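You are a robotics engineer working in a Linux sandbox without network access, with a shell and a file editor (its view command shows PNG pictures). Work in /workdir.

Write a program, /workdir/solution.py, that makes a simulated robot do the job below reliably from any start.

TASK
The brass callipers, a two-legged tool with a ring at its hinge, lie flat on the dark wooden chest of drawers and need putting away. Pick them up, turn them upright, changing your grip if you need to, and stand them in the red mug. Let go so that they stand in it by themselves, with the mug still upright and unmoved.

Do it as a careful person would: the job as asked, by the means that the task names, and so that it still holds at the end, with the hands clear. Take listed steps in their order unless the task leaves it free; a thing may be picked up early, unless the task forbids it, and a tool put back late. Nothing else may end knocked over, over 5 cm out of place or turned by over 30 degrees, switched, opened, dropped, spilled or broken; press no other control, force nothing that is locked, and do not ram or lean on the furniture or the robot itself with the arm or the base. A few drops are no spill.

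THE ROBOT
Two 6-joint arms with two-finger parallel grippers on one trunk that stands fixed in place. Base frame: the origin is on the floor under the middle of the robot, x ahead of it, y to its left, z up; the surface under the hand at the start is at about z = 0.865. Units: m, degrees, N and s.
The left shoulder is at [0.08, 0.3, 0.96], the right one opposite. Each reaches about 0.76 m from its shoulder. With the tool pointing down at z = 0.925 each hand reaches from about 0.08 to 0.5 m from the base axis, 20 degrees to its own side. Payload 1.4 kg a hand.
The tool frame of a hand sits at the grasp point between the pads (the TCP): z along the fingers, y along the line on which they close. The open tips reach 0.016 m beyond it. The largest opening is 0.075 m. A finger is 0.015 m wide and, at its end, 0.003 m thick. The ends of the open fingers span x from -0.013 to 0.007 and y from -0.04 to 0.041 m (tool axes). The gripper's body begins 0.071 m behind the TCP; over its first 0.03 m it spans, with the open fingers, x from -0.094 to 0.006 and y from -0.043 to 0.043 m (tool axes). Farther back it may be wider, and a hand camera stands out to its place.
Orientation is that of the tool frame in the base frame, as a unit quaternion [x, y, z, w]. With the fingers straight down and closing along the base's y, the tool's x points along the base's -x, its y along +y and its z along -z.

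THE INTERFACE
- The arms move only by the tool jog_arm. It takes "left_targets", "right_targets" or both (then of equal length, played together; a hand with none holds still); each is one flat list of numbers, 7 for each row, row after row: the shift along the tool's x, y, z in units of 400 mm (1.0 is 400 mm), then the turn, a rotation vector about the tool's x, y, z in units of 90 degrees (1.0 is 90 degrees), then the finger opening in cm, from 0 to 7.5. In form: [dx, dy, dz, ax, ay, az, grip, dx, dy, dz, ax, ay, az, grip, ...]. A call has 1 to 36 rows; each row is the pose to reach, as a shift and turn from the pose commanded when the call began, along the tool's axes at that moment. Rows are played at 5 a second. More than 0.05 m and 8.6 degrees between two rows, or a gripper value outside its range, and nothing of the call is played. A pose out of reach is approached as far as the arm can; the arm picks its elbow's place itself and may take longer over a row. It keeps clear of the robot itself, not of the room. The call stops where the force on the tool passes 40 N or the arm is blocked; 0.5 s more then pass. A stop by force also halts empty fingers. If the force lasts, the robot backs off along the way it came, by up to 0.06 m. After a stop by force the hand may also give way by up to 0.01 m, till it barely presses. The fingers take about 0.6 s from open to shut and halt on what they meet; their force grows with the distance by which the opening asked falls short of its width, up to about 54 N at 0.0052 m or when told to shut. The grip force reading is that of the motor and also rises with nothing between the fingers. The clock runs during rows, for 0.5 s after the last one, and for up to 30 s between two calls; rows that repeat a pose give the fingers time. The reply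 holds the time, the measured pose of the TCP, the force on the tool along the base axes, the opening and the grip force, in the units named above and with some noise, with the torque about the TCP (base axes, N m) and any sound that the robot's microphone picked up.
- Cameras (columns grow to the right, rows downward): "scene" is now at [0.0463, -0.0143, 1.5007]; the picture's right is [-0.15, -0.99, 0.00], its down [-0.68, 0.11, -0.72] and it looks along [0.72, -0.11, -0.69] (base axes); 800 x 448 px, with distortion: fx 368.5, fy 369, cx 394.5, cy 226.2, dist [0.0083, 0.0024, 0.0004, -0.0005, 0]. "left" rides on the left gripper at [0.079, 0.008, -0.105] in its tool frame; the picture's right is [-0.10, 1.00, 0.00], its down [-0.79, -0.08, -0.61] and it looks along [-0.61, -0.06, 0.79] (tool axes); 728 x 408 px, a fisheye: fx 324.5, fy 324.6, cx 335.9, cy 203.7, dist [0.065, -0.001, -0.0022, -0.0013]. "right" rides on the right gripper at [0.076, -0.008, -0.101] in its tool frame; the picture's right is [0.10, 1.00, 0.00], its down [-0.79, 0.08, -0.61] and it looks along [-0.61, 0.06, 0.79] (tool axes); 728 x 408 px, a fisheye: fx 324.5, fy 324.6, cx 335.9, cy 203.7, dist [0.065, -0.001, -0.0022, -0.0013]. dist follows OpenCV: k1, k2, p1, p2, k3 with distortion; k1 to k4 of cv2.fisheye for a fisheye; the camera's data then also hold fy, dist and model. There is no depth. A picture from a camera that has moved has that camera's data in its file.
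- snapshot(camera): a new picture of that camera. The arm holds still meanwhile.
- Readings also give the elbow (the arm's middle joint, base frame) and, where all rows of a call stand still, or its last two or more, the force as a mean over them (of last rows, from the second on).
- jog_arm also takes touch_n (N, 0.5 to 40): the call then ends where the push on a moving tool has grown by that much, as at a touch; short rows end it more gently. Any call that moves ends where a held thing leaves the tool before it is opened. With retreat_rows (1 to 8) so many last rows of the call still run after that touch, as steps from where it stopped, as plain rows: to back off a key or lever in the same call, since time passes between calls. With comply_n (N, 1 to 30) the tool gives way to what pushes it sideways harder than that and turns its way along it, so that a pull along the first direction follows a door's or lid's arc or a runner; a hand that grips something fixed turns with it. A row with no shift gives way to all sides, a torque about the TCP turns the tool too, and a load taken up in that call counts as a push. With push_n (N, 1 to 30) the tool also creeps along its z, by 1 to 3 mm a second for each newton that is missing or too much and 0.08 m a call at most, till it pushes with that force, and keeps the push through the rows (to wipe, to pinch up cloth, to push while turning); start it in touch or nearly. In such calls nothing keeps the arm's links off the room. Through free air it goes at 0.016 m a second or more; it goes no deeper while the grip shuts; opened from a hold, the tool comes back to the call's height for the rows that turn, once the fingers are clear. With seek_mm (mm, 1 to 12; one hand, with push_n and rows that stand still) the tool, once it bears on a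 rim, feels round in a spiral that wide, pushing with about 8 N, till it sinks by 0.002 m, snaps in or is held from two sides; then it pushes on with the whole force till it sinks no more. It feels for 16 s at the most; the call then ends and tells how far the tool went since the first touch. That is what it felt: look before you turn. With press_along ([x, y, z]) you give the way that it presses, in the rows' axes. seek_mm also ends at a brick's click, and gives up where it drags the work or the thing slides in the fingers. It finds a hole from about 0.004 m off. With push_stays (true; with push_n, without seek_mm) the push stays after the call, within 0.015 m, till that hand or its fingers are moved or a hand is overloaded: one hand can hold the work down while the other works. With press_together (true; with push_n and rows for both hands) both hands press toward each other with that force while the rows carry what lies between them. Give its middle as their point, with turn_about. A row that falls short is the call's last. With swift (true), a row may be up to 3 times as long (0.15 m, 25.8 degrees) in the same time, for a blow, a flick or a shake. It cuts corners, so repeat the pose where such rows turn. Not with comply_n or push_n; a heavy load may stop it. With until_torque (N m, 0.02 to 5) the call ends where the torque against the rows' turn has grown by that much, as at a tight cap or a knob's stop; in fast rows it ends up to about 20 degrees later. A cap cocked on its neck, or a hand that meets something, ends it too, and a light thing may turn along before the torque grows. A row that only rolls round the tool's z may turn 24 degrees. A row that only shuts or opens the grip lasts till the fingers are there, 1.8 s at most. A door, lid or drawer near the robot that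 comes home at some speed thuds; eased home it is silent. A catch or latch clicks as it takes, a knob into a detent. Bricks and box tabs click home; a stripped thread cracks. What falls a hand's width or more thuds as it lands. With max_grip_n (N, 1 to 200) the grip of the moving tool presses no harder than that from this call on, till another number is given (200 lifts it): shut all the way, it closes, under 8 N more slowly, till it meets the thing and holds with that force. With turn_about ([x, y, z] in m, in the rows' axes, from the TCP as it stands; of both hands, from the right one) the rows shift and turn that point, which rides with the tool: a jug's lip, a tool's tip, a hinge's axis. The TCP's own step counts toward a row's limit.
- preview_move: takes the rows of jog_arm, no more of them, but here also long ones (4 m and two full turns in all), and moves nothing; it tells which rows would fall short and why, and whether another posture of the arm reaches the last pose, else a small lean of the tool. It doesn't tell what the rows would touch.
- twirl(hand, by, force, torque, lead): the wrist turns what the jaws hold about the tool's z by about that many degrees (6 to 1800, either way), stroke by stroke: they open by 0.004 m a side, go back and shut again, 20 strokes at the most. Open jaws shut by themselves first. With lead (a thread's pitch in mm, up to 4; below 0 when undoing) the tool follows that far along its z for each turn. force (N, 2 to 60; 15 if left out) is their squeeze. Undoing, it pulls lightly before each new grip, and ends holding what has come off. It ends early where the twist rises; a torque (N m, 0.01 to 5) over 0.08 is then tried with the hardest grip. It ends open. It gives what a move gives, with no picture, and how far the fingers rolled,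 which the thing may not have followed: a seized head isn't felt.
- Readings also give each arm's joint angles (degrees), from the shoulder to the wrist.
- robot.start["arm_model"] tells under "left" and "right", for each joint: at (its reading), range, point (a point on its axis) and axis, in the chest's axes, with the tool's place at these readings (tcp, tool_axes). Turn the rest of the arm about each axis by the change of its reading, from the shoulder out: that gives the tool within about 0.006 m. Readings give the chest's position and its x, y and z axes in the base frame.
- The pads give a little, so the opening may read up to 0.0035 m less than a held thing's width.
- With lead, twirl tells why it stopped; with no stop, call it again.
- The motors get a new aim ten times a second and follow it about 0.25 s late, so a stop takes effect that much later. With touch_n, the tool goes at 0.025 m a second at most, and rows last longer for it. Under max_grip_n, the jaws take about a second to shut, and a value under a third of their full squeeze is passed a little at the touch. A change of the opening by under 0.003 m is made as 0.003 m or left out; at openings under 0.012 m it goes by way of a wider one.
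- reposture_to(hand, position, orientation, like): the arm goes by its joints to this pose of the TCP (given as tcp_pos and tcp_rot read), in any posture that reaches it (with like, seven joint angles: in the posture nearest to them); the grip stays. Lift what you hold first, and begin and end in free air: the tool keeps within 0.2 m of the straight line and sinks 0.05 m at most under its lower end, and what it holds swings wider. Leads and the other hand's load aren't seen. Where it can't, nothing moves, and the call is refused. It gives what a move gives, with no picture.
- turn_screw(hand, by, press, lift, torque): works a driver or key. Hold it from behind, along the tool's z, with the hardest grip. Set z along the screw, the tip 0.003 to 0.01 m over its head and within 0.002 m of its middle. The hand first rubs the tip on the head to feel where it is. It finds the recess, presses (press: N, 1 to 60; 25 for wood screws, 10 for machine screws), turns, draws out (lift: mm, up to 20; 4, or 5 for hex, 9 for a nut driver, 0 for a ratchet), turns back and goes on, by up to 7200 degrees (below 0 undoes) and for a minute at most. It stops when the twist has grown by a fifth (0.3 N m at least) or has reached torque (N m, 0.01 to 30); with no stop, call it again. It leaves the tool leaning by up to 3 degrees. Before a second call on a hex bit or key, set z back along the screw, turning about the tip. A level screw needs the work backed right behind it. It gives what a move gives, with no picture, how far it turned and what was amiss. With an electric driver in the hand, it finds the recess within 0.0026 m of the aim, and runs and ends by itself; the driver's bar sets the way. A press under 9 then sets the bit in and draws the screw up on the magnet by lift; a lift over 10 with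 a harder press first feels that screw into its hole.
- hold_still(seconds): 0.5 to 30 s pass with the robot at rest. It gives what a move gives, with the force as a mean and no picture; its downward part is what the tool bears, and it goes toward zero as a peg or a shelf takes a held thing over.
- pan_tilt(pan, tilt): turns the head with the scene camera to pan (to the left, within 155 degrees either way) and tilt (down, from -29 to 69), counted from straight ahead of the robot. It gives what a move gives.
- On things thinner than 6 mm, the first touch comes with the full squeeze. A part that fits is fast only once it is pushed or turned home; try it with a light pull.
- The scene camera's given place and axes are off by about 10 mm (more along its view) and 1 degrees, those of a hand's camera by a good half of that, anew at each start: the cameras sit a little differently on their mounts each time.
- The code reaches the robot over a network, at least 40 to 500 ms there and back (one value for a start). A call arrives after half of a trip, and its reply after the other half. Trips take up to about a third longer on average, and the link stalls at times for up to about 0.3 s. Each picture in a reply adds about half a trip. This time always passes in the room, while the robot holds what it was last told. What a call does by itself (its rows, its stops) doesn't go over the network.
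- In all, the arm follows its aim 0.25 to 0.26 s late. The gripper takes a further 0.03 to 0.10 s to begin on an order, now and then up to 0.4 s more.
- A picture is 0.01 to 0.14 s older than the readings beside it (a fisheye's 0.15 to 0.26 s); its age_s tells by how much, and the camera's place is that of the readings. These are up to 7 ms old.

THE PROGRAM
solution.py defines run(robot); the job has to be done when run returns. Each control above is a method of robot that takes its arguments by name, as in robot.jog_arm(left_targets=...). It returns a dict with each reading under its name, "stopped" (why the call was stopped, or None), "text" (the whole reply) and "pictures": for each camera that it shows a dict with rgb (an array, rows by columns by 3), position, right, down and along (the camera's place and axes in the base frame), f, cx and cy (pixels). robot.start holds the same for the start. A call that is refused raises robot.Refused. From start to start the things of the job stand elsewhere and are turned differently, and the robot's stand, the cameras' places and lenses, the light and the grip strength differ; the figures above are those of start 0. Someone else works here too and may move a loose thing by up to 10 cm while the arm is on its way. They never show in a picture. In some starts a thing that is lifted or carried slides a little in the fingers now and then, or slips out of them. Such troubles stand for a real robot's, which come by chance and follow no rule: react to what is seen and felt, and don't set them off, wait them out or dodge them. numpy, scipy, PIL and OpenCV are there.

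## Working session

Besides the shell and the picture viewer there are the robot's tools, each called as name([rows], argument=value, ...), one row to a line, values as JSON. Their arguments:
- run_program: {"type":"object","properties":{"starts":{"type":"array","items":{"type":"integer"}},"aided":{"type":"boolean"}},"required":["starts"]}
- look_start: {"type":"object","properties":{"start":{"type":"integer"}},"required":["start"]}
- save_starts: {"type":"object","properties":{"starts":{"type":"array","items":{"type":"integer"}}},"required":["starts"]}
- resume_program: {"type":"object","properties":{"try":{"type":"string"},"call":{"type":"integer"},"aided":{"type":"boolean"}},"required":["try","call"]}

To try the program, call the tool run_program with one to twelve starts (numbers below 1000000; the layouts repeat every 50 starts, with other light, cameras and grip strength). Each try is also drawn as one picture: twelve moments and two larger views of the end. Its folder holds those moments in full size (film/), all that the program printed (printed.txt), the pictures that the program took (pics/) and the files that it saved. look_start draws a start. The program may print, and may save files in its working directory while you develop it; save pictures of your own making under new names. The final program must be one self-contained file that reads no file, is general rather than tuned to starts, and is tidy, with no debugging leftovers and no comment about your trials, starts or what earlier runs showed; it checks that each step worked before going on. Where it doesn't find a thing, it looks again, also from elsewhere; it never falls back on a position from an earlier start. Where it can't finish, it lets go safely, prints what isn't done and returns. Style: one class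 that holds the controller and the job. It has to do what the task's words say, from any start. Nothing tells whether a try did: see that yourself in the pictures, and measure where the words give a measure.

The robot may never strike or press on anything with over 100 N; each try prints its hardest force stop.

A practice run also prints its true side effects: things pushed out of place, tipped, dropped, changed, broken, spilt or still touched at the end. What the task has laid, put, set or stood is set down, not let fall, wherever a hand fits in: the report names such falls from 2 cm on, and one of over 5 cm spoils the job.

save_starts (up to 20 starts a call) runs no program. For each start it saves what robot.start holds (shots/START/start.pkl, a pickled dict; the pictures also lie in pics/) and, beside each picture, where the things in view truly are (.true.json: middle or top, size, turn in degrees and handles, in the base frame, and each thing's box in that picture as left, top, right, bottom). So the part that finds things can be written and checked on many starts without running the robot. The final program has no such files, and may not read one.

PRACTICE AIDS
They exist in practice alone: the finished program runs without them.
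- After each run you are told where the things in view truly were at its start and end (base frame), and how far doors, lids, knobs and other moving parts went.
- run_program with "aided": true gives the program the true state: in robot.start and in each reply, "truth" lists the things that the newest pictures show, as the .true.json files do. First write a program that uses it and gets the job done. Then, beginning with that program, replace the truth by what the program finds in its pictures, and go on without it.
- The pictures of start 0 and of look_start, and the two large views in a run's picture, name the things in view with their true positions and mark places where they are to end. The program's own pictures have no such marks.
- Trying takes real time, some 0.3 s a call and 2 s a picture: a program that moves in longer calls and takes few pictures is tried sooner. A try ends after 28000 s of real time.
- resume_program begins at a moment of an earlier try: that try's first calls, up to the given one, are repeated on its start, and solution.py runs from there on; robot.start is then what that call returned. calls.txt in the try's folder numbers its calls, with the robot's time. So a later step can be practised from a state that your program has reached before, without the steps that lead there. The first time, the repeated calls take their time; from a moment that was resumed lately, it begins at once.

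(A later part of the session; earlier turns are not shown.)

```bash
cd /workdir; sed -n 292,620p dev/src/b_job.py
```

```text
    def find_lying(self, view, maps):
        """The hinge's place and the heading of the lying callipers in a scene picture, or None."""
        xs, ys = (self.edge - 0.01, self.edge + 0.5), (-0.68, 0.36)
        score, hinge, yaw = search_callipers(view, maps['brass'], xs, ys, np.arange(-180, 180, 3))
        if score < 0.15:
            return None
        hinge, axes, (share,) = fit_outline(
            view, [(maps['brass'], CALLIPERS)], hinge, turn('z', yaw),
            [0.01, 0.01, 0.001, 0.5, 0.5, 5], (3, 2, 2))
        self.log('lying', round(score, 2), hinge, heading(axes[:, 0]), share)  # DEV
        return (np.r_[hinge[:2], LYING_HEIGHT], heading(axes[:, 0])) if share > 0.65 else None

    def map_top(self, view, maps, hinge, yaw):
        """Map how far each place on the top is from other things, and where it is pale."""
        grid = plane_grid(MAP_XS, MAP_YS, TOP)
        pixels = project(view, grid)
        self.map_origin = grid[0, 0]
        own = carry(CALLIPERS_BALLS[:, :3], hinge, turn('z', yaw))
        apart = np.linalg.norm(grid[..., None, :] - own, axis=-1) - CALLIPERS_BALLS[:, 3]
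        other = (apart.min(-1) > 0.018) & (grid[..., 0] > self.edge + 0.02)
        taken = (cv2.GaussianBlur(sample(maps['clutter'], pixels, 1), (0, 0), 0.8) > 0.5) & other
        self.clutter = ndimage.distance_transform_edt(~taken) * 0.003
        self.pale = ((sample(maps['white'], pixels) > 0.3) & other).astype(float)
        self.keep('map', (taken, self.pale, self.edge, hinge, yaw, self.columns))  # DEV

    def on_map(self, layer, points):
        return sample(layer, (points - self.map_origin)[..., 1::-1] / 0.003)

    def shift_scene(self, offset):
        """Move all that the head has seen, and will see, to where a hand finds it."""
        self.scene_shift = self.scene_shift + offset
        self.map_origin = self.map_origin + offset
        self.mug = self.mug + offset
        self.columns[:, :2] += offset[:2]
        self.shelf = self.shelf + offset[:2]
        self.edge += offset[0]
        self.berth = 0.035

    def survey(self):
        """Look over the top with both hands aside: the lying callipers, or None if they stand."""
        for pan, tilt, out in ((0, 55, 0), (20, 48, 0.08), (-25, 60, 0.08), (0, 42, 0.14)):
            for hand in SIDE:
                self.park(hand, out)
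            if abs(np.subtract(self.readings['head pan, tilt'], (pan, tilt))).max() > 1.5:
                self.readings = self.robot.pan_tilt(pan=pan, tilt=tilt)
            view, maps = self.look('scene')
            self.edge = front_edge(view)
            self.shelf = shelf_corner(view, maps['white'], self.edge)
            self.log('edge', self.edge, 'shelf', self.shelf)  # DEV
            if not self.note_mug(view, maps):
                continue
            if stands_in_mug(view, maps, self.mug):
                return None
            lying = self.find_lying(view, maps)
            if lying is not None:
                self.map_top(view, maps, *lying)
                return lying
        raise Setback('the mug or the callipers are not to be seen')

    def inspect(self, hand, hinge, yaw):
        """The pose of the lying callipers as the hand's own camera shows it.

        They lie level, so a slope of theirs is really the hand's, and their place allows for it.
        """
        view, maps = self.look(hand)
        pos, rot = self.pose(hand)
        if hand not in self.mount:
            offset = finger_offset(view, maps['finger'], pos, rot, self.gap(hand))
            if offset is None:
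                raise Setback('the hand camera does not show the fingers clearly')
            self.mount[hand] = offset @ rot
            view['pos'] -= offset
            self.log('mount', self.mount[hand])  # DEV
        xs, ys = hinge[:2, None] + [-0.06, 0.06]
        yaws = yaw + np.arange(-16, 17, 2)
        score, place, turned = search_callipers(view, maps['brass'], xs, ys, yaws)
        if score > 0.2:
            place, axes, (share,) = fit_outline(
                view, [(maps['brass'], CALLIPERS)], place, turn('z', turned),
                [0.02, 0.02, 0.012, 3, 3, 5], (12, 10, 7, 5, 3, 2))
            self.log('inspect', round(score, 2), place, rotation_vector(axes @ turn('z', -yaw)), share)  # DEV
            if share > 0.55:
                return pos + turn('z', heading(axes[:, 0])) @ axes.T @ (place - pos), axes
        raise Setback('the callipers are not where they were seen')

    def follow(self, hand, hinge, axes, shown):
        """Their pose from close by, where only so much of the legs is sure to show."""
        view, maps = self.look(hand)
        span = np.arange(-0.016, 0.0161, 0.002)
        places = hinge + plane_grid(span, span, 0).reshape(-1, 3)
        scores = match_callipers(view, maps['brass'], places, axes, shown)
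        place, found, (share,) = fit_outline(
            view, [(maps['brass'], CALLIPERS)], places[scores.argmax()], axes,
            [0.01, 0.01, 0.002, 1, 1, 3], (12, 9, 6, 4, 2))
        self.log('follow', round(scores.max(), 2), place, place - hinge, rotation_vector(found @ axes.T), share)  # DEV
        if share < 0.22:
            raise Setback('the callipers are not where they were seen')
        return place, found

    # --------------------------------------------------------------------------------- planning

    def grip_fits(self, hinge, yaw, grip, room):
        """Whether the hand can come down on callipers in these poses with this grip."""
        pos, rot = grip_pose(hinge, yaw, grip)
        return ((joint_margin(grip.hand, pos, rot) > 4)
                & (joint_margin(grip.hand, pos + 0.02 * UP, rot) > 2)
                & (self.room(pos, rot, hand_balls(grip.spot.opening)) > room))

    def hinge_tilt(self, hand, hinge, yaw, most, spare, room=0.015):
        """The best tilt up to most for taking the hinge with reach to spare; infinite for none."""
        farther = hinge + spare * unit((hinge - SHOULDER[hand]) * [1, 1, 0])
        tilts = np.full(np.shape(yaw), np.inf)
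        for tilt in sorted(range(2, most + 1, 2), key=lambda tilt: -abs(tilt - BEST_TILT + 0.5)):
            grip = Grip(hand, HINGE, 0, tilt)
            fits = self.grip_fits(hinge, yaw, grip, room) & self.grip_fits(farther, yaw, grip, 0)
            tilts = np.where(fits, tilt, tilts)
        pose = grip_pose(hinge, yaw, Grip(hand, HINGE, 0, 0))
        tips = carry(hand_balls(HINGE.opening)[:2, :3], *pose)
        return np.where(self.on_map(self.clutter, tips).min(-1) > 0.008, tilts, np.inf)

    def standing_pose(self, hand, load, spares=(0.02, 0.012, 0.004)):
        """The tool pose that holds the callipers' tips in the mug's mouth, or None.

        They lean a little away from the hand, so that they have only a short way to the rim,
        and so far that the fingers never point above level.  Some reach is left to spare, and
        where it can be, the ring comes to rest clear of the shelf.
        """
        least_lean = np.degrees(np.arctan2(load[1][2, 0], -load[1][0, 0]))
        outward = heading(self.mug - SHOULDER[hand])
        ways = outward - SIDE[hand] * np.array(ASIDES)
        rooms = ((0.025, 0), (0.015, 0), (0.015, -np.inf), (0.006, -np.inf))
        for spare, (hand_room, ring_room), lean, way in product(spares, rooms, (11, 7), ways):
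            axes = turn('z', way) @ turn('y', max(lean, least_lean) - 90)
            rot = axes @ load[1].T
            pos = self.entry(axes) - rot @ (load[0] + load[1] @ TIPS)
            ends = pos + np.outer([-MUG_DEPTH, HOVER, HOVER], UP)
            ends[2] += spare * turn('z', outward)[:, 0]
            if (joint_margin(hand, ends, rot).min() > 2
                    and self.room(ends[0], rot, hand_balls(0.05)[4:]) > hand_room
                    and self.room(self.mug, turn('z', way), RING_AT_REST) > ring_room):
                return pos, rot
        return None

    def carriers(self):
        """For each hand that can reach the mug, the most tilt with which it may take the hinge."""
        most = {}
        for spare in (0.02, 0.008):
            for hand, tilt in product(SIDE, (16, 12, 8)):
                rot = orient(0, tilt)
                load = PINCH + 0.005 * rot[2], rot.T
                if hand not in most and self.standing_pose(hand, load, [spare]):
                    most[hand] = tilt
            if most:
                return most
        raise Setback('the mug is out of reach')

    def entry(self, axes):
        """Where the tips are to enter the mouth so that the legs end just short of the rim."""
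        ahead = unit(np.cross(axes[:, 1], UP))
        slope = axes[:, 0] @ ahead / axes[2, 0]
        off_centre = np.clip(0.021 - MUG_DEPTH * slope, -0.013, 0.005)
        return self.mug + MUG_HEIGHT * UP + off_centre * ahead

    def slide_goals(self, carriers, hinge, yaw):
        """Free places and headings for the callipers, each with its cost.

        First those where a carrier can take the hinge, then those that lead toward them.
        All leave room for a finger on either side of it.
        """
        steps = np.arange(-0.24, 0.241, 0.015)
        dx, dy, spin = (a.ravel() for a in np.meshgrid(steps, steps, np.arange(-100, 101, 10)))
        goals, yaws = hinge + np.c_[dx, dy, 0 * dx], yaw + spin
        balls = np.vstack([CALLIPERS_BALLS, [(0, side * 0.025, 0, 0.005) for side in (1, -1)]])
        points = carry(balls[:, :3], goals, turn('z', yaws))
        free = (self.on_map(self.clutter, points) - balls[:, 3]).min(-1)
        inside = points[..., 0].min(-1) - self.edge
        balance = np.minimum(goals[:, 0], (goals + turn('z', yaws) @ BALANCE)[:, 0]) - self.edge
        good = (free > 0.006) & (inside > -0.025) & (balance > 0.045)
        goals, yaws = goals[good], yaws[good]
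        costs = (short_of(0.02, free[good]) / 0.015 + short_of(0.01, inside[good]) / 0.03
                 + np.linalg.norm(goals - hinge, axis=1) / 0.2 + abs(yaws - yaw) / 90)
        taking, nearing = np.full((2, len(goals)), np.inf)
        for hand, most in carriers.items():
            out = (goals - SHOULDER[hand]) * [1, 1, 0]
            reach, askew = np.linalg.norm(out, axis=1), abs(wrap(yaws - heading(out)))
            near = reach < 0.55
            tilts = np.full(len(goals), np.inf)
            tilts[near] = self.hinge_tilt(hand, goals[near], yaws[near], most, spare=0.02)
            taking = np.minimum(taking, short_of(tilts, BEST_TILT) / 5 + (askew / 70) ** 2)
            nearing = np.minimum(nearing, short_of(reach, 0.46) / 0.02 + askew / 15)
        for total in (costs + taking, costs + nearing):
            order = np.argsort(total)[:min(500, np.isfinite(total).sum())]
            yield goals[order], yaws[order], total[order]

    def plan_slide(self, carriers, hinge, yaw, like=None):
        """A grip and a way over the top toward where a carrier can take the hinge."""
        grips = [grip for grip in self.sliding_grips(hinge, yaw)
                 if like is None or (grip.hand, grip.facing) == (like.hand, like.facing)]
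        for goals, yaws, costs in self.slide_goals(carriers, hinge, yaw):
            plans = []
            for grip, pull in product(grips, FIRST_PULLS) if len(goals) else []:
                hinges, headings = self.slide_ways(hinge, yaw, goals, yaws, grip, pull)
                total = costs + self.slide_costs(hinges, headings, grip)
                total += self.misgivings(grip) + abs(pull[1]) / 0.04
                best = total.argmin()
                plans.append((total[best], grip, hinges[best], headings[best]))
            plan = min(plans, key=lambda plan: plan[0], default=(np.inf,))
            if np.isfinite(plan[0]):
                self.log('plan', plan[0], (plan[1].hand, plan[1].spot.place, plan[1].facing, plan[1].tilt), plan[2][[0, 3, -1], :2], plan[3][[0, -1]], 'edge', self.edge)  # DEV
                return plan[1:]
        raise Setback('no way to bring the callipers within reach')

    def sliding_grips(self, hinge, yaw):
        """The grips with which the callipers can be slid from where they lie."""
        for hand, facing, spot in product(SIDE, (0, 180), (*LEG_SPOTS, HINGE)):
            grips = [Grip(hand, spot, facing, tilt) for tilt in range(6, spot.steepest + 1, 4)]
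            yield from [grip for grip in grips if self.grip_fits(hinge, yaw, grip, 0.006)][:3:2]

    def misgivings(self, grip):
        """A cost for each time that a grip like this one has failed."""
        return sum(0.7 + 0.7 * (grip.spot is other.spot) for other in self.failed_grips
                   if (other.hand, other.facing) == (grip.hand, grip.facing))

    @staticmethod
    def slide_ways(hinge, yaw, goals, yaws, grip, pull):
        """Poses of the callipers on ways that begin with a straight pull, back or aside."""
        back = turn('z', yaw + grip.facing) @ pull
        part = np.r_[np.zeros(3), np.linspace(0, 1, 13)]
        pulled = np.r_[0, 1 / 3, 2 / 3, np.ones(13)][:, None]
        hinges = hinge + pulled * back + part[:, None] * (goals - hinge - back)[:, None]
        return hinges, yaw + part * (yaws - yaw)[:, None]

    def slide_costs(self, hinges, yaws, grip):
        """What speaks against each way of sliding; infinite for one that cannot be gone."""
        pos, rot = grip_pose(hinges, yaws, grip)
        balls = hand_balls(grip.spot.opening)
        axes = turn('z', yaws)
        fingertips = carry(balls[:2, :3], pos, rot)
        points = np.concatenate([carry(CALLIPERS_BALLS[:, :3], hinges, axes), fingertips], -2)
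        free = self.on_map(self.clutter, points) - np.r_[CALLIPERS_BALLS[:, 3], balls[:2, 3]]
        hand_room, own_room = self.room(pos, rot, balls), self.room(hinges, axes, CALLIPERS_BALLS)
        room = np.minimum(hand_room, own_room)
        crowding = short_of(np.minimum(free[:, :1], 0.016), free).max((1, 2))
        nearness = short_of(np.minimum(room[:, :1], 0.03), room).max(1)
        overhang = short_of(self.edge + 0.015, fingertips[..., 0]).max((1, 2))
        balance = (hinges + axes @ BALANCE)[..., 0] - self.edge
        margin = joint_margin(grip.hand, pos, rot).min(1)
        possible = ((margin > 3) & (crowding < 0.018) & (overhang < 0.03)
                    & (hand_room.min(1) > 0.005)
                    & (own_room.min(1) > np.minimum(own_room[:, 0] - 0.003, 0.005))
                    & (balance.min(1) >= np.minimum(balance[:, 0], 0.04)))
        cost = (crowding / 0.008 + nearness / 0.012 + overhang / 0.015 + grip.tilt / 30
                + short_of(0.025, room[:, 0]) / 0.01 + 0.3 * (grip.hand == 'left')
                + short_of(7, margin) / 5 + self.on_map(self.pale, points).mean((1, 2)))
        return np.where(possible, cost, np.inf)

    # --------------------------------------------------------------------------------- handling

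    def station(self, grip, middle, way):
        """A pose from which the hand's camera shows all that lies round a place, best facing so."""
        outward = heading(middle - SHOULDER[grip.hand])
        balls = hand_balls(grip.spot.opening)
        stations = []
        for part, height, tilt in product((0, 0.3, 0.6, 1), (0.16, 0.19, 0.22), range(4, 47, 6)):
            facing = way + part * wrap(outward - way)
            rot = orient(facing, tilt)
            back = 0.125 + height * np.tan(np.radians(tilt + 4))
            pos = middle - back * turn('z', facing)[:, 0] + height * UP - rot @ HAND_EYE
            if joint_margin(grip.hand, pos, rot) > 5:
                flaws = 0.01 * part + 0.05 * height + 0.0002 * abs(tilt - BEST_TILT)
                stations.append((min(self.berth, self.room(pos, rot, balls)) - flaws, (pos, rot)))
        if not stations:
            raise Setback('no place from which the hand can look at the callipers')
        return max(stations, key=lambda station: station[0])[1]

    def approach(self, grip, hinge, yaw):
        """Bring the open hand to where its camera shows all of the callipers, and look.

        Gives their place and axes, and how far that is from where the head saw them.
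        """
        hand, middle = grip.hand, hinge + turn('z', yaw) @ BALANCE
        self.opening[hand] = grip.spot.opening
        station = self.station(grip, middle, yaw + grip.facing)
        expected = hinge
        for _ in range(2):
            self.travel(hand, station)
            self.settle(hand, 0.006, 1)
            if self.mug_has_moved(*self.look('scene')):
                raise Setback('the mug has been moved')
            place, axes = self.inspect(hand, hinge, yaw)
            offset = (place + axes @ BALANCE - middle) * [1, 1, 0]
            self.log('agree', offset, wrap(heading(axes[:, 0]) - yaw))  # DEV
            if abs(wrap(heading(axes[:, 0]) - yaw)) > 10:
                break
            if np.linalg.norm((place - expected)[:2]) < 0.016:
                self.shift_scene(offset)
                return place, axes, offset
            self.park(hand)
            again = self.find_lying(*self.look('scene'))
            if again is None or np.linalg.norm(again[0] - hinge) > 0.005:
                break
            expected = place
        raise Setback('the callipers have been moved')

    def touch_down(self, hand, first, highest=0.0):
        """Go down by first, then in short steps till the tool rests lightly on something.

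        Above the height highest, only a clear push counts as resting.
        """
        self.shift(hand, -first * UP, step=0.008)
        for _ in range(15):
            height = self.pose(hand)[0][2]
            self.shift(hand, -0.004 * UP, rest=1)
            lag = self.lag(hand)[2]
            if height - self.pose(hand)[0][2] < 0.0012 and (height < highest or lag > 0.008):
                self.shift(hand, max(0.004, lag - 0.005) * UP)
                return
        raise Setback('nothing was met on the way down')

    def come_down(self, grip, place, axes):
        """Set the open fingers on the top astride the spot; gives the callipers' pose there."""
        hand, shown = grip.hand, 0.05 if grip.spot is HINGE else LEG_LENGTH
        local_pos, local_rot = grip_pose(np.zeros(3), 0, grip, 0.017)
        for _ in range(3):
            level = turn('z', heading(axes[:, 0]))
            askew = rotation(np.clip(rotation_vector(axes @ level.T), -3, 3)) @ level
            if joint_margin(hand, place + askew @ local_pos, askew @ local_rot) > 2:
                level = askew
            above = place + axes @ grip.spot.place + level @ (local_pos - grip.spot.place)
```

```bash
cd /workdir; cat dev/src/a_head.py
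```

```text
"""Stand the brass callipers, ring up, in the red mug.

The callipers are carried by their hinge, taken from above so that the legs hang down once the
hand is level.  Where the hinge is beyond such a grip they are first drawn nearer by the legs.
Things are found by fitting their outlines to the pictures, and the free hand's camera guides
the tips into the mug.  After every slide or setback the job goes on from a fresh look.

A pose is a place and a matrix of axes; a load is the callipers' pose in the tool frame.
Units are metres and degrees.
"""
from collections import namedtuple
from contextlib import suppress
from itertools import product

import cv2
import numpy as np
from scipy import ndimage, signal
from scipy.spatial.transform import Rotation

TOP = 0.865                       # height of the chest's top
UP = np.array([0.0, 0.0, 1.0])
SIDE = {'left': 1, 'right': -1}
OTHER = {'left': 'right', 'right': 'left'}
SHOULDER = {hand: np.array([0.06, 0.3 * side, 0.96]) for hand, side in SIDE.items()}
HAND_EYE = np.array([0.079, 0.0, -0.105])     # a hand's camera in its tool frame
WRIST = np.array([-0.044, 0.0, -0.1665])      # and its wrist


# ------------------------------------------------------------------------------------ geometry

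def turn(axis, degrees):
    """Rotation matrices about one base axis, for a number or an array of angles."""
    angle = np.radians(np.asarray(degrees, float))
    vector = angle.reshape(-1, 1) * np.eye(3)['xyz'.index(axis)]
    return Rotation.from_rotvec(vector).as_matrix().reshape(angle.shape + (3, 3))


def orient(yaw, tilt):
    """Tool axes with the fingers tilted from straight down toward the heading yaw."""
    return turn('z', yaw) @ turn('y', -np.asarray(tilt, float)) @ np.diag([-1.0, 1.0, -1.0])


def rotation(vector):
    return Rotation.from_rotvec(vector, degrees=True).as_matrix()


def rotation_vector(matrix):
    return Rotation.from_matrix(matrix).as_rotvec(degrees=True)


def carry(points, pos, rot):
    """Points of a body in the base frame, for one pose of it or for an array of poses."""
    return np.asarray(points) @ np.swapaxes(rot, -1, -2) + np.asarray(pos)[..., None, :]


def carry_balls(balls, pos, rot):
    """The same for balls (x, y, z, radius) and one pose."""
    return np.c_[carry(balls[:, :3], pos, rot), balls[:, 3]]


def unit(vector):
    return vector / np.linalg.norm(vector, axis=-1, keepdims=True)


def heading(vector):
    return np.degrees(np.arctan2(vector[..., 1], vector[..., 0]))


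def wrap(degrees):
    return (degrees + 180) % 360 - 180


def circle(centre, radius, axis, count=32):
    """Points of a circle round one of the axes."""
    angle = np.linspace(0, 2 * np.pi, count, endpoint=False)[:, None]
    first, second = np.roll(np.eye(3), -'xyz'.index(axis), 0)[1:]
    return np.asarray(centre) + radius * (np.cos(angle) * first + np.sin(angle) * second)


def joint_margin(hand, pos, rot):
    """Degrees that the tightest joint has left at these tool poses; negative out of reach."""
    wrist = pos + rot @ WRIST - SHOULDER[hand]
    x, y, z = np.moveaxis(turn('z', -heading(wrist)) @ rot, -1, 0)
    pitch = np.arctan2(z[..., 0], z[..., 2]) % (2 * np.pi)
    out = np.hypot(wrist[..., 0], wrist[..., 1]) - 0.02 - 0.074 * np.sin(pitch)
    rise = wrist[..., 2] - 0.074 * np.cos(pitch)
    upper, lower = 0.264, 0.2523
    cosine = (out ** 2 + rise ** 2 - upper ** 2 - lower ** 2) / (2 * upper * lower)
    bend = np.arccos(np.clip(cosine, -1, 1))
    shoulder = np.arctan2(out, rise) - np.arctan2(lower * np.sin(bend), upper + lower * cosine)
    nod = np.degrees(pitch - shoulder - bend) - 13.76
    across = np.stack([np.cos(pitch), 0 * pitch, -np.sin(pitch)], -1)
    roll = np.degrees(np.arctan2((y * across).sum(-1), (x * across).sum(-1)))
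    swing = np.degrees(np.arcsin(np.clip(z[..., 1], -1, 1)))
    return np.min([np.degrees(bend) - 10, 155 - np.degrees(bend), 88 - abs(nod),
                   80 - abs(swing), 118 - abs(roll)], 0)


# -------------------------------------------------------------------------------------- shapes
# A shape is a list of convex parts, each given by points.  The callipers' frame sits in the
# hinge, x toward the ring and z across their flat; the mug's sits under its middle.

LEG_LENGTH = 0.1295
HINGE_RADIUS = 0.0112
LEG = [(-0.004, 0.0048, 0.0036), (-0.0965, 0.0213, 0.0036), (-LEG_LENGTH, 0.0248, 0.0018)]
CALLIPERS = [np.vstack([circle([x, side * y, 0], r, 'x', 12) for x, y, r in LEG[i:i + 2]])
             for side in (1, -1) for i in (0, 1)]
CALLIPERS += [np.vstack([circle([0, 0, z], HINGE_RADIUS, 'z') for z in (0.003, 0.004)]),
              np.vstack([circle([x, 0, 0], 0.0043, 'x', 12) for x in (0.005, 0.0325)])]
TIPS = np.array([-LEG_LENGTH, 0, 0])
BALANCE = np.array([-0.035, 0, 0])
CALLIPERS_BALLS = np.array([(x, side * y, 0, r) for side in (1, -1) for x, y, r in (
    (0.043, 0, 0.016), (0.02, 0, 0.006), (0, 0, 0.011), (-0.03, 0.009, 0.004),
    (-0.06, 0.015, 0.004), (-0.095, 0.021, 0.004), (-LEG_LENGTH, 0.025, 0.002))])
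LYING_HEIGHT = TOP + 0.005

MUG_RADIUS, MUG_HEIGHT, MUG_DEPTH = 0.039, 0.095, 0.088
MUG_RIM = [circle([0, 0, MUG_HEIGHT], MUG_RADIUS, 'z', 48)]
MUG_WALL = [np.vstack([circle([0, 0, 0], MUG_RADIUS - 0.004, 'z', 48),
                       circle([0, 0, 0.005], MUG_RADIUS, 'z', 48), MUG_RIM[0]])]


def finger_ends(gap):
    """The last 30 mm of both fingers, in the tool frame."""
    sections = [(0.016, 0.003, 0.004, 0.0026), (0.0145, -0.0054, 0.0066, 0.0026),
                (0.006, -0.0138, 0.0066, 0.004), (-0.016, -0.0285, 0.0066, 0.0086)]
    return [np.array([[x, side * (gap / 2 + y), z] for z, back, front, thick in sections
                      for x in (back, front) for y in (0, thick)]) for side in (1, -1)]


def hand_balls(gap):
    """Balls (x, y, z, radius) that cover a hand and its camera; the fingertips come first."""
    fingers = [(x, side * (gap / 2 + y), z, r) for x, y, z, r in (
        (0, 0.002, 0.009, 0.007), (-0.008, 0.004, -0.014, 0.015), (-0.016, 0.006, -0.048, 0.024))
        for side in (1, -1)]
    body = [(-0.02, 0.03, -0.085, 0.026), (-0.02, -0.03, -0.085, 0.026), (-0.044, 0, -0.11, 0.05),
            (-0.044, 0, -0.17, 0.05), (0.04, 0, -0.115, 0.015), (0.087, 0, -0.113, 0.022)]
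    return np.array(fingers + body)


# -------------------------------------------------------------------------------------- vision

def view_of(picture):
    """A picture with its camera as arrays."""
    axes = np.array([picture['right'], picture['down'], picture['along']], float).T
    left, _, right = np.linalg.svd(axes)
    return {'rgb': picture['rgb'].astype(np.float32), 'rot': left @ right,
            'pos': np.array(picture['position'], float),
            'focal': np.array([picture['f'], picture.get('fy', picture['f'])]),
            'centre': np.array([picture['cx'], picture['cy']]),
            'dist': list(picture.get('dist', [])) + [0.0] * 5,
            'fisheye': picture.get('model') == 'fisheye'}


def project(view, points):
    """The pixels at which the camera sees these points."""
    x, y, z = np.moveaxis((points - view['pos']) @ view['rot'], -1, 0)
    k = view['dist']
    if view['fisheye']:
        radius = np.hypot(x, y) + 1e-12
        angle = np.arctan2(radius, z)
        gain = angle * np.polyval([k[3], k[2], k[1], k[0], 1], np.minimum(angle, 1.4) ** 2) / radius
        u, v = x * gain, y * gain
    else:
        x, y = x / np.maximum(z, 1e-3), y / np.maximum(z, 1e-3)
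        square = x * x + y * y
        gain = np.polyval([k[4], k[1], k[0], 1], np.minimum(square, 3))
        u = x * gain + 2 * k[2] * x * y + k[3] * (square + 2 * x * x)
        v = y * gain + 2 * k[3] * x * y + k[2] * (square + 2 * y * y)
    return np.stack([u, v], -1) * view['focal'] + view['centre']


def sample(image, pixels, outside=0.0):
    """The image's values at these pixels."""
    if image.ndim == 3:
        return np.stack([sample(plane, pixels, outside) for plane in np.moveaxis(image, -1, 0)], -1)
    return ndimage.map_coordinates(image, [pixels[..., 1], pixels[..., 0]], order=1, cval=outside)


def plane_grid(xs, ys, z):
    x, y = np.meshgrid(xs, ys, indexing='ij')
    return np.stack([x, y, np.full_like(x, z)], -1)


def wood_colour(view):
    """The middle colour of the brown that the camera sees on the work top, or None."""
    grid = plane_grid(np.arange(0.40, 0.70, 0.005), np.arange(-0.40, 0.25, 0.005), TOP)
    colours = sample(view['rgb'], project(view, grid)).reshape(-1, 3)
    r, g, b = colours.T
    brown = (r - b > 0.4 * r + 5) & (g - b > 0.15 * (r - b)) & (g - b < 0.63 * (r - b))
    return np.median(colours[brown], 0) if brown.sum() > 300 else None


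def colour_maps(view, wood):
    """How much each pixel looks like brass, red or white glaze, a finger and so on, 0 to 1."""
    r, g, b = np.moveaxis(cv2.GaussianBlur(view['rgb'], (0, 0), 0.6), -1, 0)
    yellow = g - b - (r - b) * (wood[1] - wood[2]) / (wood[0] - wood[2])
    brass = np.minimum(yellow, 2 * (r - g)) / (r + g + 60) / 0.09
    red = np.minimum(-yellow / (r + 40) / 0.2, (r - g) / (r + 20) / 0.5)
    white = (np.minimum(g, b) - wood[2]) / (1.5 * wood[0])
    tint = (np.maximum(r, g) - b) / (wood[0] - wood[2])
    finger = np.minimum(1.15 - tint / 0.8, 1.7 - g / wood[0])
    clutter = np.maximum(np.minimum(1.5 - tint / 0.5, 2 - g / wood[1]),
                         abs(yellow) / (r + g + 60) / 0.12)
    maps = {'brass': brass, 'red': red, 'white': white, 'finger': finger, 'clutter': clutter,
            'warm': (r - b) / (r + 15)}
    return {name: np.clip(image, 0, 1).astype(np.float32) for name, image in maps.items()}


def silhouette(view, parts, pos, rot, spacing=3.0):
    """Points round a shape as the camera sees it, and their outward normals in the picture."""
    eye = (view['pos'] - pos) @ rot
    middle = np.vstack(parts).mean(0) - eye
    ahead = unit(middle)
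    right = unit(np.cross(ahead, [0.31, 0.52, 0.79]))
    frame = np.stack([right, np.cross(ahead, right), ahead], -1)

    def flatten(points):
        local = (points - eye) @ frame
        return (local[:, :2] / local[:, 2:] * view['focal'][0]).astype(np.float32)

    hulls = [part[cv2.convexHull(flatten(part), returnPoints=False)[:, 0]] for part in parts]
    flats = [flatten(hull) for hull in hulls]
    points, tangents = [], []
    for hull, flat in zip(hulls, flats):
        edges = np.roll(hull, -1, 0) - hull
        ends = np.r_[0, np.cumsum(np.linalg.norm(np.roll(flat, -1, 0) - flat, axis=1))]
        where = np.interp(np.arange(0.5, ends[-1], spacing), ends, np.arange(len(ends)))
        index = where.astype(int) % len(hull)
        along = hull[index] + edges[index] * (where % 1)[:, None]
        keep = [all(cv2.pointPolygonTest(other, p.tolist(), True) < 0.3 for other in flats
                    if other is not flat) for p in flatten(along)]
        points.append(along[keep])
        tangents.append(unit(edges[index][keep]))
    points, tangents = np.vstack(points), np.vstack(tangents)
    step = unit(project(view, carry(points + 1e-4 * tangents, pos, rot))
                - project(view, carry(points, pos, rot)))
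    return points, np.stack([step[:, 1], -step[:, 0]], -1)


def fit_outline(view, layers, pos, rot, spread, reaches):
    """Move a shape till its outline lies on the edges of the pictures that go with it.

    layers holds (image, parts) pairs, spread the expected error of the given pose (three
    shifts, three turns, base axes) and reaches how many pixels to search in each round.
    Gives the pose and, for each layer, the share of the outline that found its edge.
    """
    spread = np.asarray(spread, float)

    def place(x):
        return pos + x[:3] * spread[:3], rotation(x[3:6] * spread[3:]) @ rot

    x = np.zeros(7)               # the pose's change, then how far blur moves all edges out
    for reach in reaches:
        offsets = np.arange(-reach - 1, reach + 1.1, 0.25)
        rows, misses, strengths = [], [], []
        for image, parts in layers:
            points, normals = silhouette(view, parts, *place(x))
            pixels = project(view, carry(points, *place(x)))
            lines = pixels[:, None] + normals[:, None] * offsets[:, None]
            profile = sample(image, lines, np.nan)
            drop = np.nan_to_num(profile[:, :-8] - profile[:, 8:])
            drop = ndimage.gaussian_filter1d(drop, 1.5, axis=1)
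            best = np.argmax(drop * np.exp(-0.5 * (offsets[4:-4] / reach) ** 2), 1)
            misses.append(offsets[4:-4][best] - 0.5 * x[6])
            strengths.append(np.clip((drop.max(1) - 0.08) / 0.15, 0, 1))
            moved = [project(view, carry(points, *place(x + 0.01 * e))) for e in np.eye(7)[:6]]
            outward = ((moved - pixels) * normals).sum(-1).T / 0.01
            rows.append(np.c_[outward, np.full(len(best), 0.5)])
        slope, miss, strength = np.vstack(rows), np.hstack(misses), np.hstack(strengths)
        step = np.zeros(7)
        for scale in np.linspace(reach, max(0.7, reach / 4), 5):
            weight = strength / (1 + ((miss - slope @ step) / scale) ** 2) ** 2 / 2
            weighted = slope.T * weight
            step = np.linalg.solve(weighted @ slope + np.eye(7), weighted @ miss - x)
        x += step
    shares = [np.mean(s * (abs(m - r @ step) < 1.5)) for r, m, s in zip(rows, misses, strengths)]
    return *place(x), shares


def search_callipers(view, brass, xs, ys, yaws, step=0.002):
    """The best match of callipers lying with the hinge within xs and ys: score, place, heading."""
    pad = 0.15
    grid = plane_grid(np.arange(xs[0] - pad, xs[1] + pad, step),
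                      np.arange(ys[0] - pad, ys[1] + pad, step), LYING_HEIGHT)
    flat = cv2.GaussianBlur(sample(brass, project(view, grid)), (0, 0), 1.0)
    border = int(pad / step)
    hinges = np.argwhere(cv2.blur(flat, (5, 5))[border:-border, border:-border] > 0.25) + border
    along = np.linspace(-0.045, -0.122, 12)
    spine = np.interp(-along, [-x for x, _, _ in LEG], [y for _, y, _ in LEG])
    lines = [np.c_[along, spine], np.c_[along, -spine]]
    lines.append(np.c_[np.linspace(-0.008, 0.025, 12), np.zeros(12)])
    flanks = np.array([0.011, 0.011, 0.018])[:, None, None] * [0, 1]
    probes = np.array([lines, lines + flanks, lines - flanks])
    best = (0.0, None, None)
    for yaw in yaws if len(hinges) else []:
        shifts = np.rint(probes @ turn('z', yaw)[:2, :2].T / step).astype(int)
        cells = hinges[:, None, None, None] + shifts
        values = flat[cells[..., 0], cells[..., 1]]
        ridge = (values[:, 0] - values[:, 1:].max(1)).mean(-1)
        score = (ridge.min(-1) + ridge.mean(-1)) / 2
        if score.max() > best[0]:
            best = (score.max(), grid[tuple(hinges[score.argmax()])], yaw)
    return best


def search_mug(view, maps, places):
    """The best match of the mug standing at one of these places: score and place."""
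    facing = turn('z', heading(view['pos'] - places))
    ring = circle([0, 0, 0], 1, 'z', 16)
    near = ring[ring[:, 0] > 0.3] * MUG_RADIUS
    wall = np.vstack([near + z * UP for z in (0.015, 0.045, 0.075)])
    beside = [[0, side * (MUG_RADIUS + 0.012), z] for side in (1, -1) for z in (0.02, 0.05, 0.08)]
    mouth = ring * (MUG_RADIUS - 0.006) + MUG_HEIGHT * UP

    def mean(name, points):
        return sample(maps[name], project(view, carry(points, places, facing))).mean(-1)

    score = (mean('red', wall) - mean('red', beside) - mean('red', mouth)
             + np.minimum(mean('white', mouth), 0.5)) / 1.5
    return score.max(), places[score.argmax()]


def handle_headings(view, red, mug):
    """The headings in which the mug's handle may point: where it is seen, or else hidden."""
    headings = np.arange(0, 360, 10)
    bow = [[r, 0, z] for r, z in ((0.056, 0.081), (0.066, 0.073), (0.071, 0.058), (0.068, 0.042),
                                  (0.058, 0.028))]
    pixels = project(view, carry(bow, mug, turn('z', headings)))
    body = cv2.convexHull(project(view, MUG_WALL[0] + mug).astype(np.float32))
    open_to_view = np.array([[cv2.pointPolygonTest(body, p.tolist(), True) < -2 for p in row]
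                             for row in pixels])
    seen = sample(ndimage.maximum_filter(red, 3), pixels)
    score = ((np.minimum(seen, 0.6) - 0.3) * open_to_view).sum(1)
    return headings[score > score.max() - 0.65]


def front_edge(view):
    """Where the top ends toward the robot: a glint with the top drawer's dark gap below it."""
    xs = np.arange(0.22, 0.52, 0.001)
    scores = []
    for slope in np.arange(-0.048, 0.05, 0.006):
        grid = plane_grid(xs, np.arange(-0.2, 0.16, 0.004), TOP)
        grid[..., 0] += slope * grid[..., 1]
        light = np.log(sample(view['rgb'], project(view, grid), np.nan).sum(-1) + 10)
        ridge = np.nan_to_num(light[3:-3] - (light[:-6] + light[6:]) / 2)
        line = np.clip(ridge, -0.15, 0.15).mean(1)
        scores.append(line[14:] - ndimage.minimum_filter1d(line, 7)[:-14])
    score = max(scores, key=np.max)
    return xs[17:-3][score > 0.85 * score.max()].max() - 0.005


def shelf_corner(view, white, edge):
    """The near corner of the pale shelf that rises from the top's left end."""
    ys = np.arange(0.0, 0.5, 0.002)
    pale = sample(white, project(view, plane_grid(edge + np.arange(0.2, 0.42, 0.01), ys, TOP)), 1)
    stretch = ndimage.minimum_filter1d(np.median(pale, 0), 15, origin=-7)[:-15]
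    return np.array([edge + 0.13, ys[np.argmax(stretch > 0.7 * stretch.max())] - 0.01])


def finger_offset(view, image, pos, rot, gap):
    """How far from their read place the camera shows its own fingers, or None."""
    parts = finger_ends(gap)
    points, normals = silhouette(view, parts, pos, rot, 5)
    across, ahead = np.arange(-0.018, 0.0181, 0.002), np.arange(-0.024, 0.0241, 0.006)
    shifts = np.stack(np.meshgrid(across, across, ahead), -1).reshape(-1, 3) @ view['rot'].T
    pixels = project(view, carry(points, pos + shifts, rot))
    score = (sample(image, pixels - 3 * normals) - sample(image, pixels + 3 * normals)).mean(1)
    found, _, (share,) = fit_outline(view, [(image, parts)], pos + shifts[score.argmax()], rot,
                                     [0.01] * 3 + [0.5] * 3, (6, 4, 2))
    return found - pos if share > 0.45 else None


def match_callipers(view, brass, pos, rot, shown=LEG_LENGTH):
    """How well callipers in each of these poses match, from the ring to this far down the legs."""
    down = np.linspace(0.012, shown - 0.003, 14)
    spine = np.interp(down, [-x for x, _, _ in LEG], [y for _, y, _ in LEG])
    probes = np.vstack([np.c_[-down, spine], np.c_[-down, -spine], [[0.015, 0], [0.025, 0]]])
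    points = carry(np.c_[probes, np.zeros(len(probes))], pos, rot)
    axis = rot[..., None, :, 0]
    aside = unit(np.cross(axis, points - view['pos'])) * 0.011

    def seen(where):
        return sample(brass, project(view, where))

    score = (seen(points) - (seen(points + aside) + seen(points - aside)) / 2).mean(-1)
    if shown < LEG_LENGTH:
        return score
    ends = points[..., [13, 27], :]
    return score + 0.2 * (seen(ends) - seen(ends - 0.007 * axis)).mean(-1)


def find_held(view, brass, tips, axes):
    """The tips' place, the axes and the share of outline found, for hanging callipers."""
    ahead = unit((tips - view['pos']) * [1, 1, 0])
    aside, lean = (a.reshape(-1, 1) for a in np.meshgrid(
        np.arange(-0.03, 0.0301, 0.0015), np.arange(-8, 9, 2)))
    rot = rotation(lean * ahead) @ axes
    fits = []
    for height in np.arange(-0.028, 0.015, 0.007):
        pos = tips + aside * np.cross(ahead, UP) + height * UP - rot @ TIPS
        best = match_callipers(view, brass, pos, rot).argmax()
        fits.append(fit_outline(view, [(brass, CALLIPERS)], pos[best], rot[best],
                                [0.003] * 3 + [2] * 3, (4, 3, 2, 2)))
    pos, rot, (share,) = max(
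        fits, key=lambda fit: fit[2][0] + match_callipers(view, brass, *fit[:2]))
    return pos + rot @ TIPS, rot, share


def find_gripped(view, brass, hinge, axes):
    """The hinge's place, the axes and the share of outline found, from the holding hand's camera.

    The hinge stays between the fingertips, so its distance from the camera is kept.  A pose far
    from the given one has to fit clearly better than one close to it.
    """
    hinge, axes = (hinge - view['pos']) @ view['rot'], view['rot'].T @ axes
    local = {**view, 'pos': np.zeros(3), 'rot': np.eye(3)}
    pitch, roll, down = (a.ravel() for a in np.meshgrid(
        np.arange(-44, 45, 4), np.arange(-24, 25, 3), np.arange(-0.021, 0.0091, 0.002)))
    pos, rot = hinge + down[:, None] * [0, 1, 0], axes @ turn('z', roll) @ turn('y', pitch)
    best = match_callipers(local, brass, pos, rot, 0.06).argmax()
    close, far = (fit_outline(local, [(brass, CALLIPERS)], *guess,
                              [0.002, 0.002, 0.0001, 3, 0.5, 3], (9, 9, 6, 4, 2))
                  for guess in ((hinge, axes), (pos[best], rot[best])))
    pos, rot, (share,) = far if far[2][0] > close[2][0] + 0.06 else close
    return view['pos'] + view['rot'] @ pos, view['rot'] @ rot, share


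def legs_in_mouth(view, maps, mug, axes):
    """Whether both legs cross the white of the mug's mouth and neither hangs before its wall."""
    mouth = mug + MUG_HEIGHT * UP
    back = unit((view['pos'] - mug) * [1, 1, 0])
    aside = np.cross(UP, back)
    band = (mouth + np.arange(-0.034, 0.0341, 0.001)[:, None, None] * aside
            + np.arange(0, 0.0061, 0.0015)[:, None] * axes[:, 0])
    profile = np.median(sample(maps['warm'], project(view, band)), 1)
    legs = len(signal.find_peaks(profile, prominence=0.28)[0])
    wall = (mouth + MUG_RADIUS * (turn('z', np.arange(-70, 71, 2)) @ back)[:, None]
            - np.arange(0.004, 0.011, 0.002)[:, None] * UP)
    outside = sample(maps['brass'], project(view, wall)).mean(1).max() > 0.3
    one_behind_the_other = abs(axes[:, 1] @ aside) < 0.25
    return legs >= (1 if one_behind_the_other else 2) and not outside


def stands_in_mug(view, maps, mug):
    """Whether the picture shows brass in the mug's mouth and the hinge end sticking out of it."""
    way, lean, spin, back = np.array(list(product(
        range(0, 360, 5), range(0, 35, 2), (-24, -8, 8, 24, 90), (-0.005, 0.008, 0.02)))).T
    rot = turn('z', way) @ turn('y', lean - 90) @ turn('x', spin)
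    tips = mug + (MUG_HEIGHT - MUG_DEPTH) * UP - back[:, None] * turn('z', way)[..., 0]
    above = match_callipers(view, maps['brass'], tips - rot @ TIPS, rot, shown=0.04).max()
    span = np.arange(-0.03, 0.0301, 0.002)
    grid = plane_grid(span, span, MUG_HEIGHT)
    mouth = mug + grid[np.hypot(grid[..., 0], grid[..., 1]) < 0.03]
    dull, bright = np.percentile(sample(maps['brass'], project(view, mouth)), (25, 92))
    CallipersJob.log('standing', above + 1.5 * (bright - dull), above)  # DEV
    return above + 1.5 * (bright - dull) > 0.7
```

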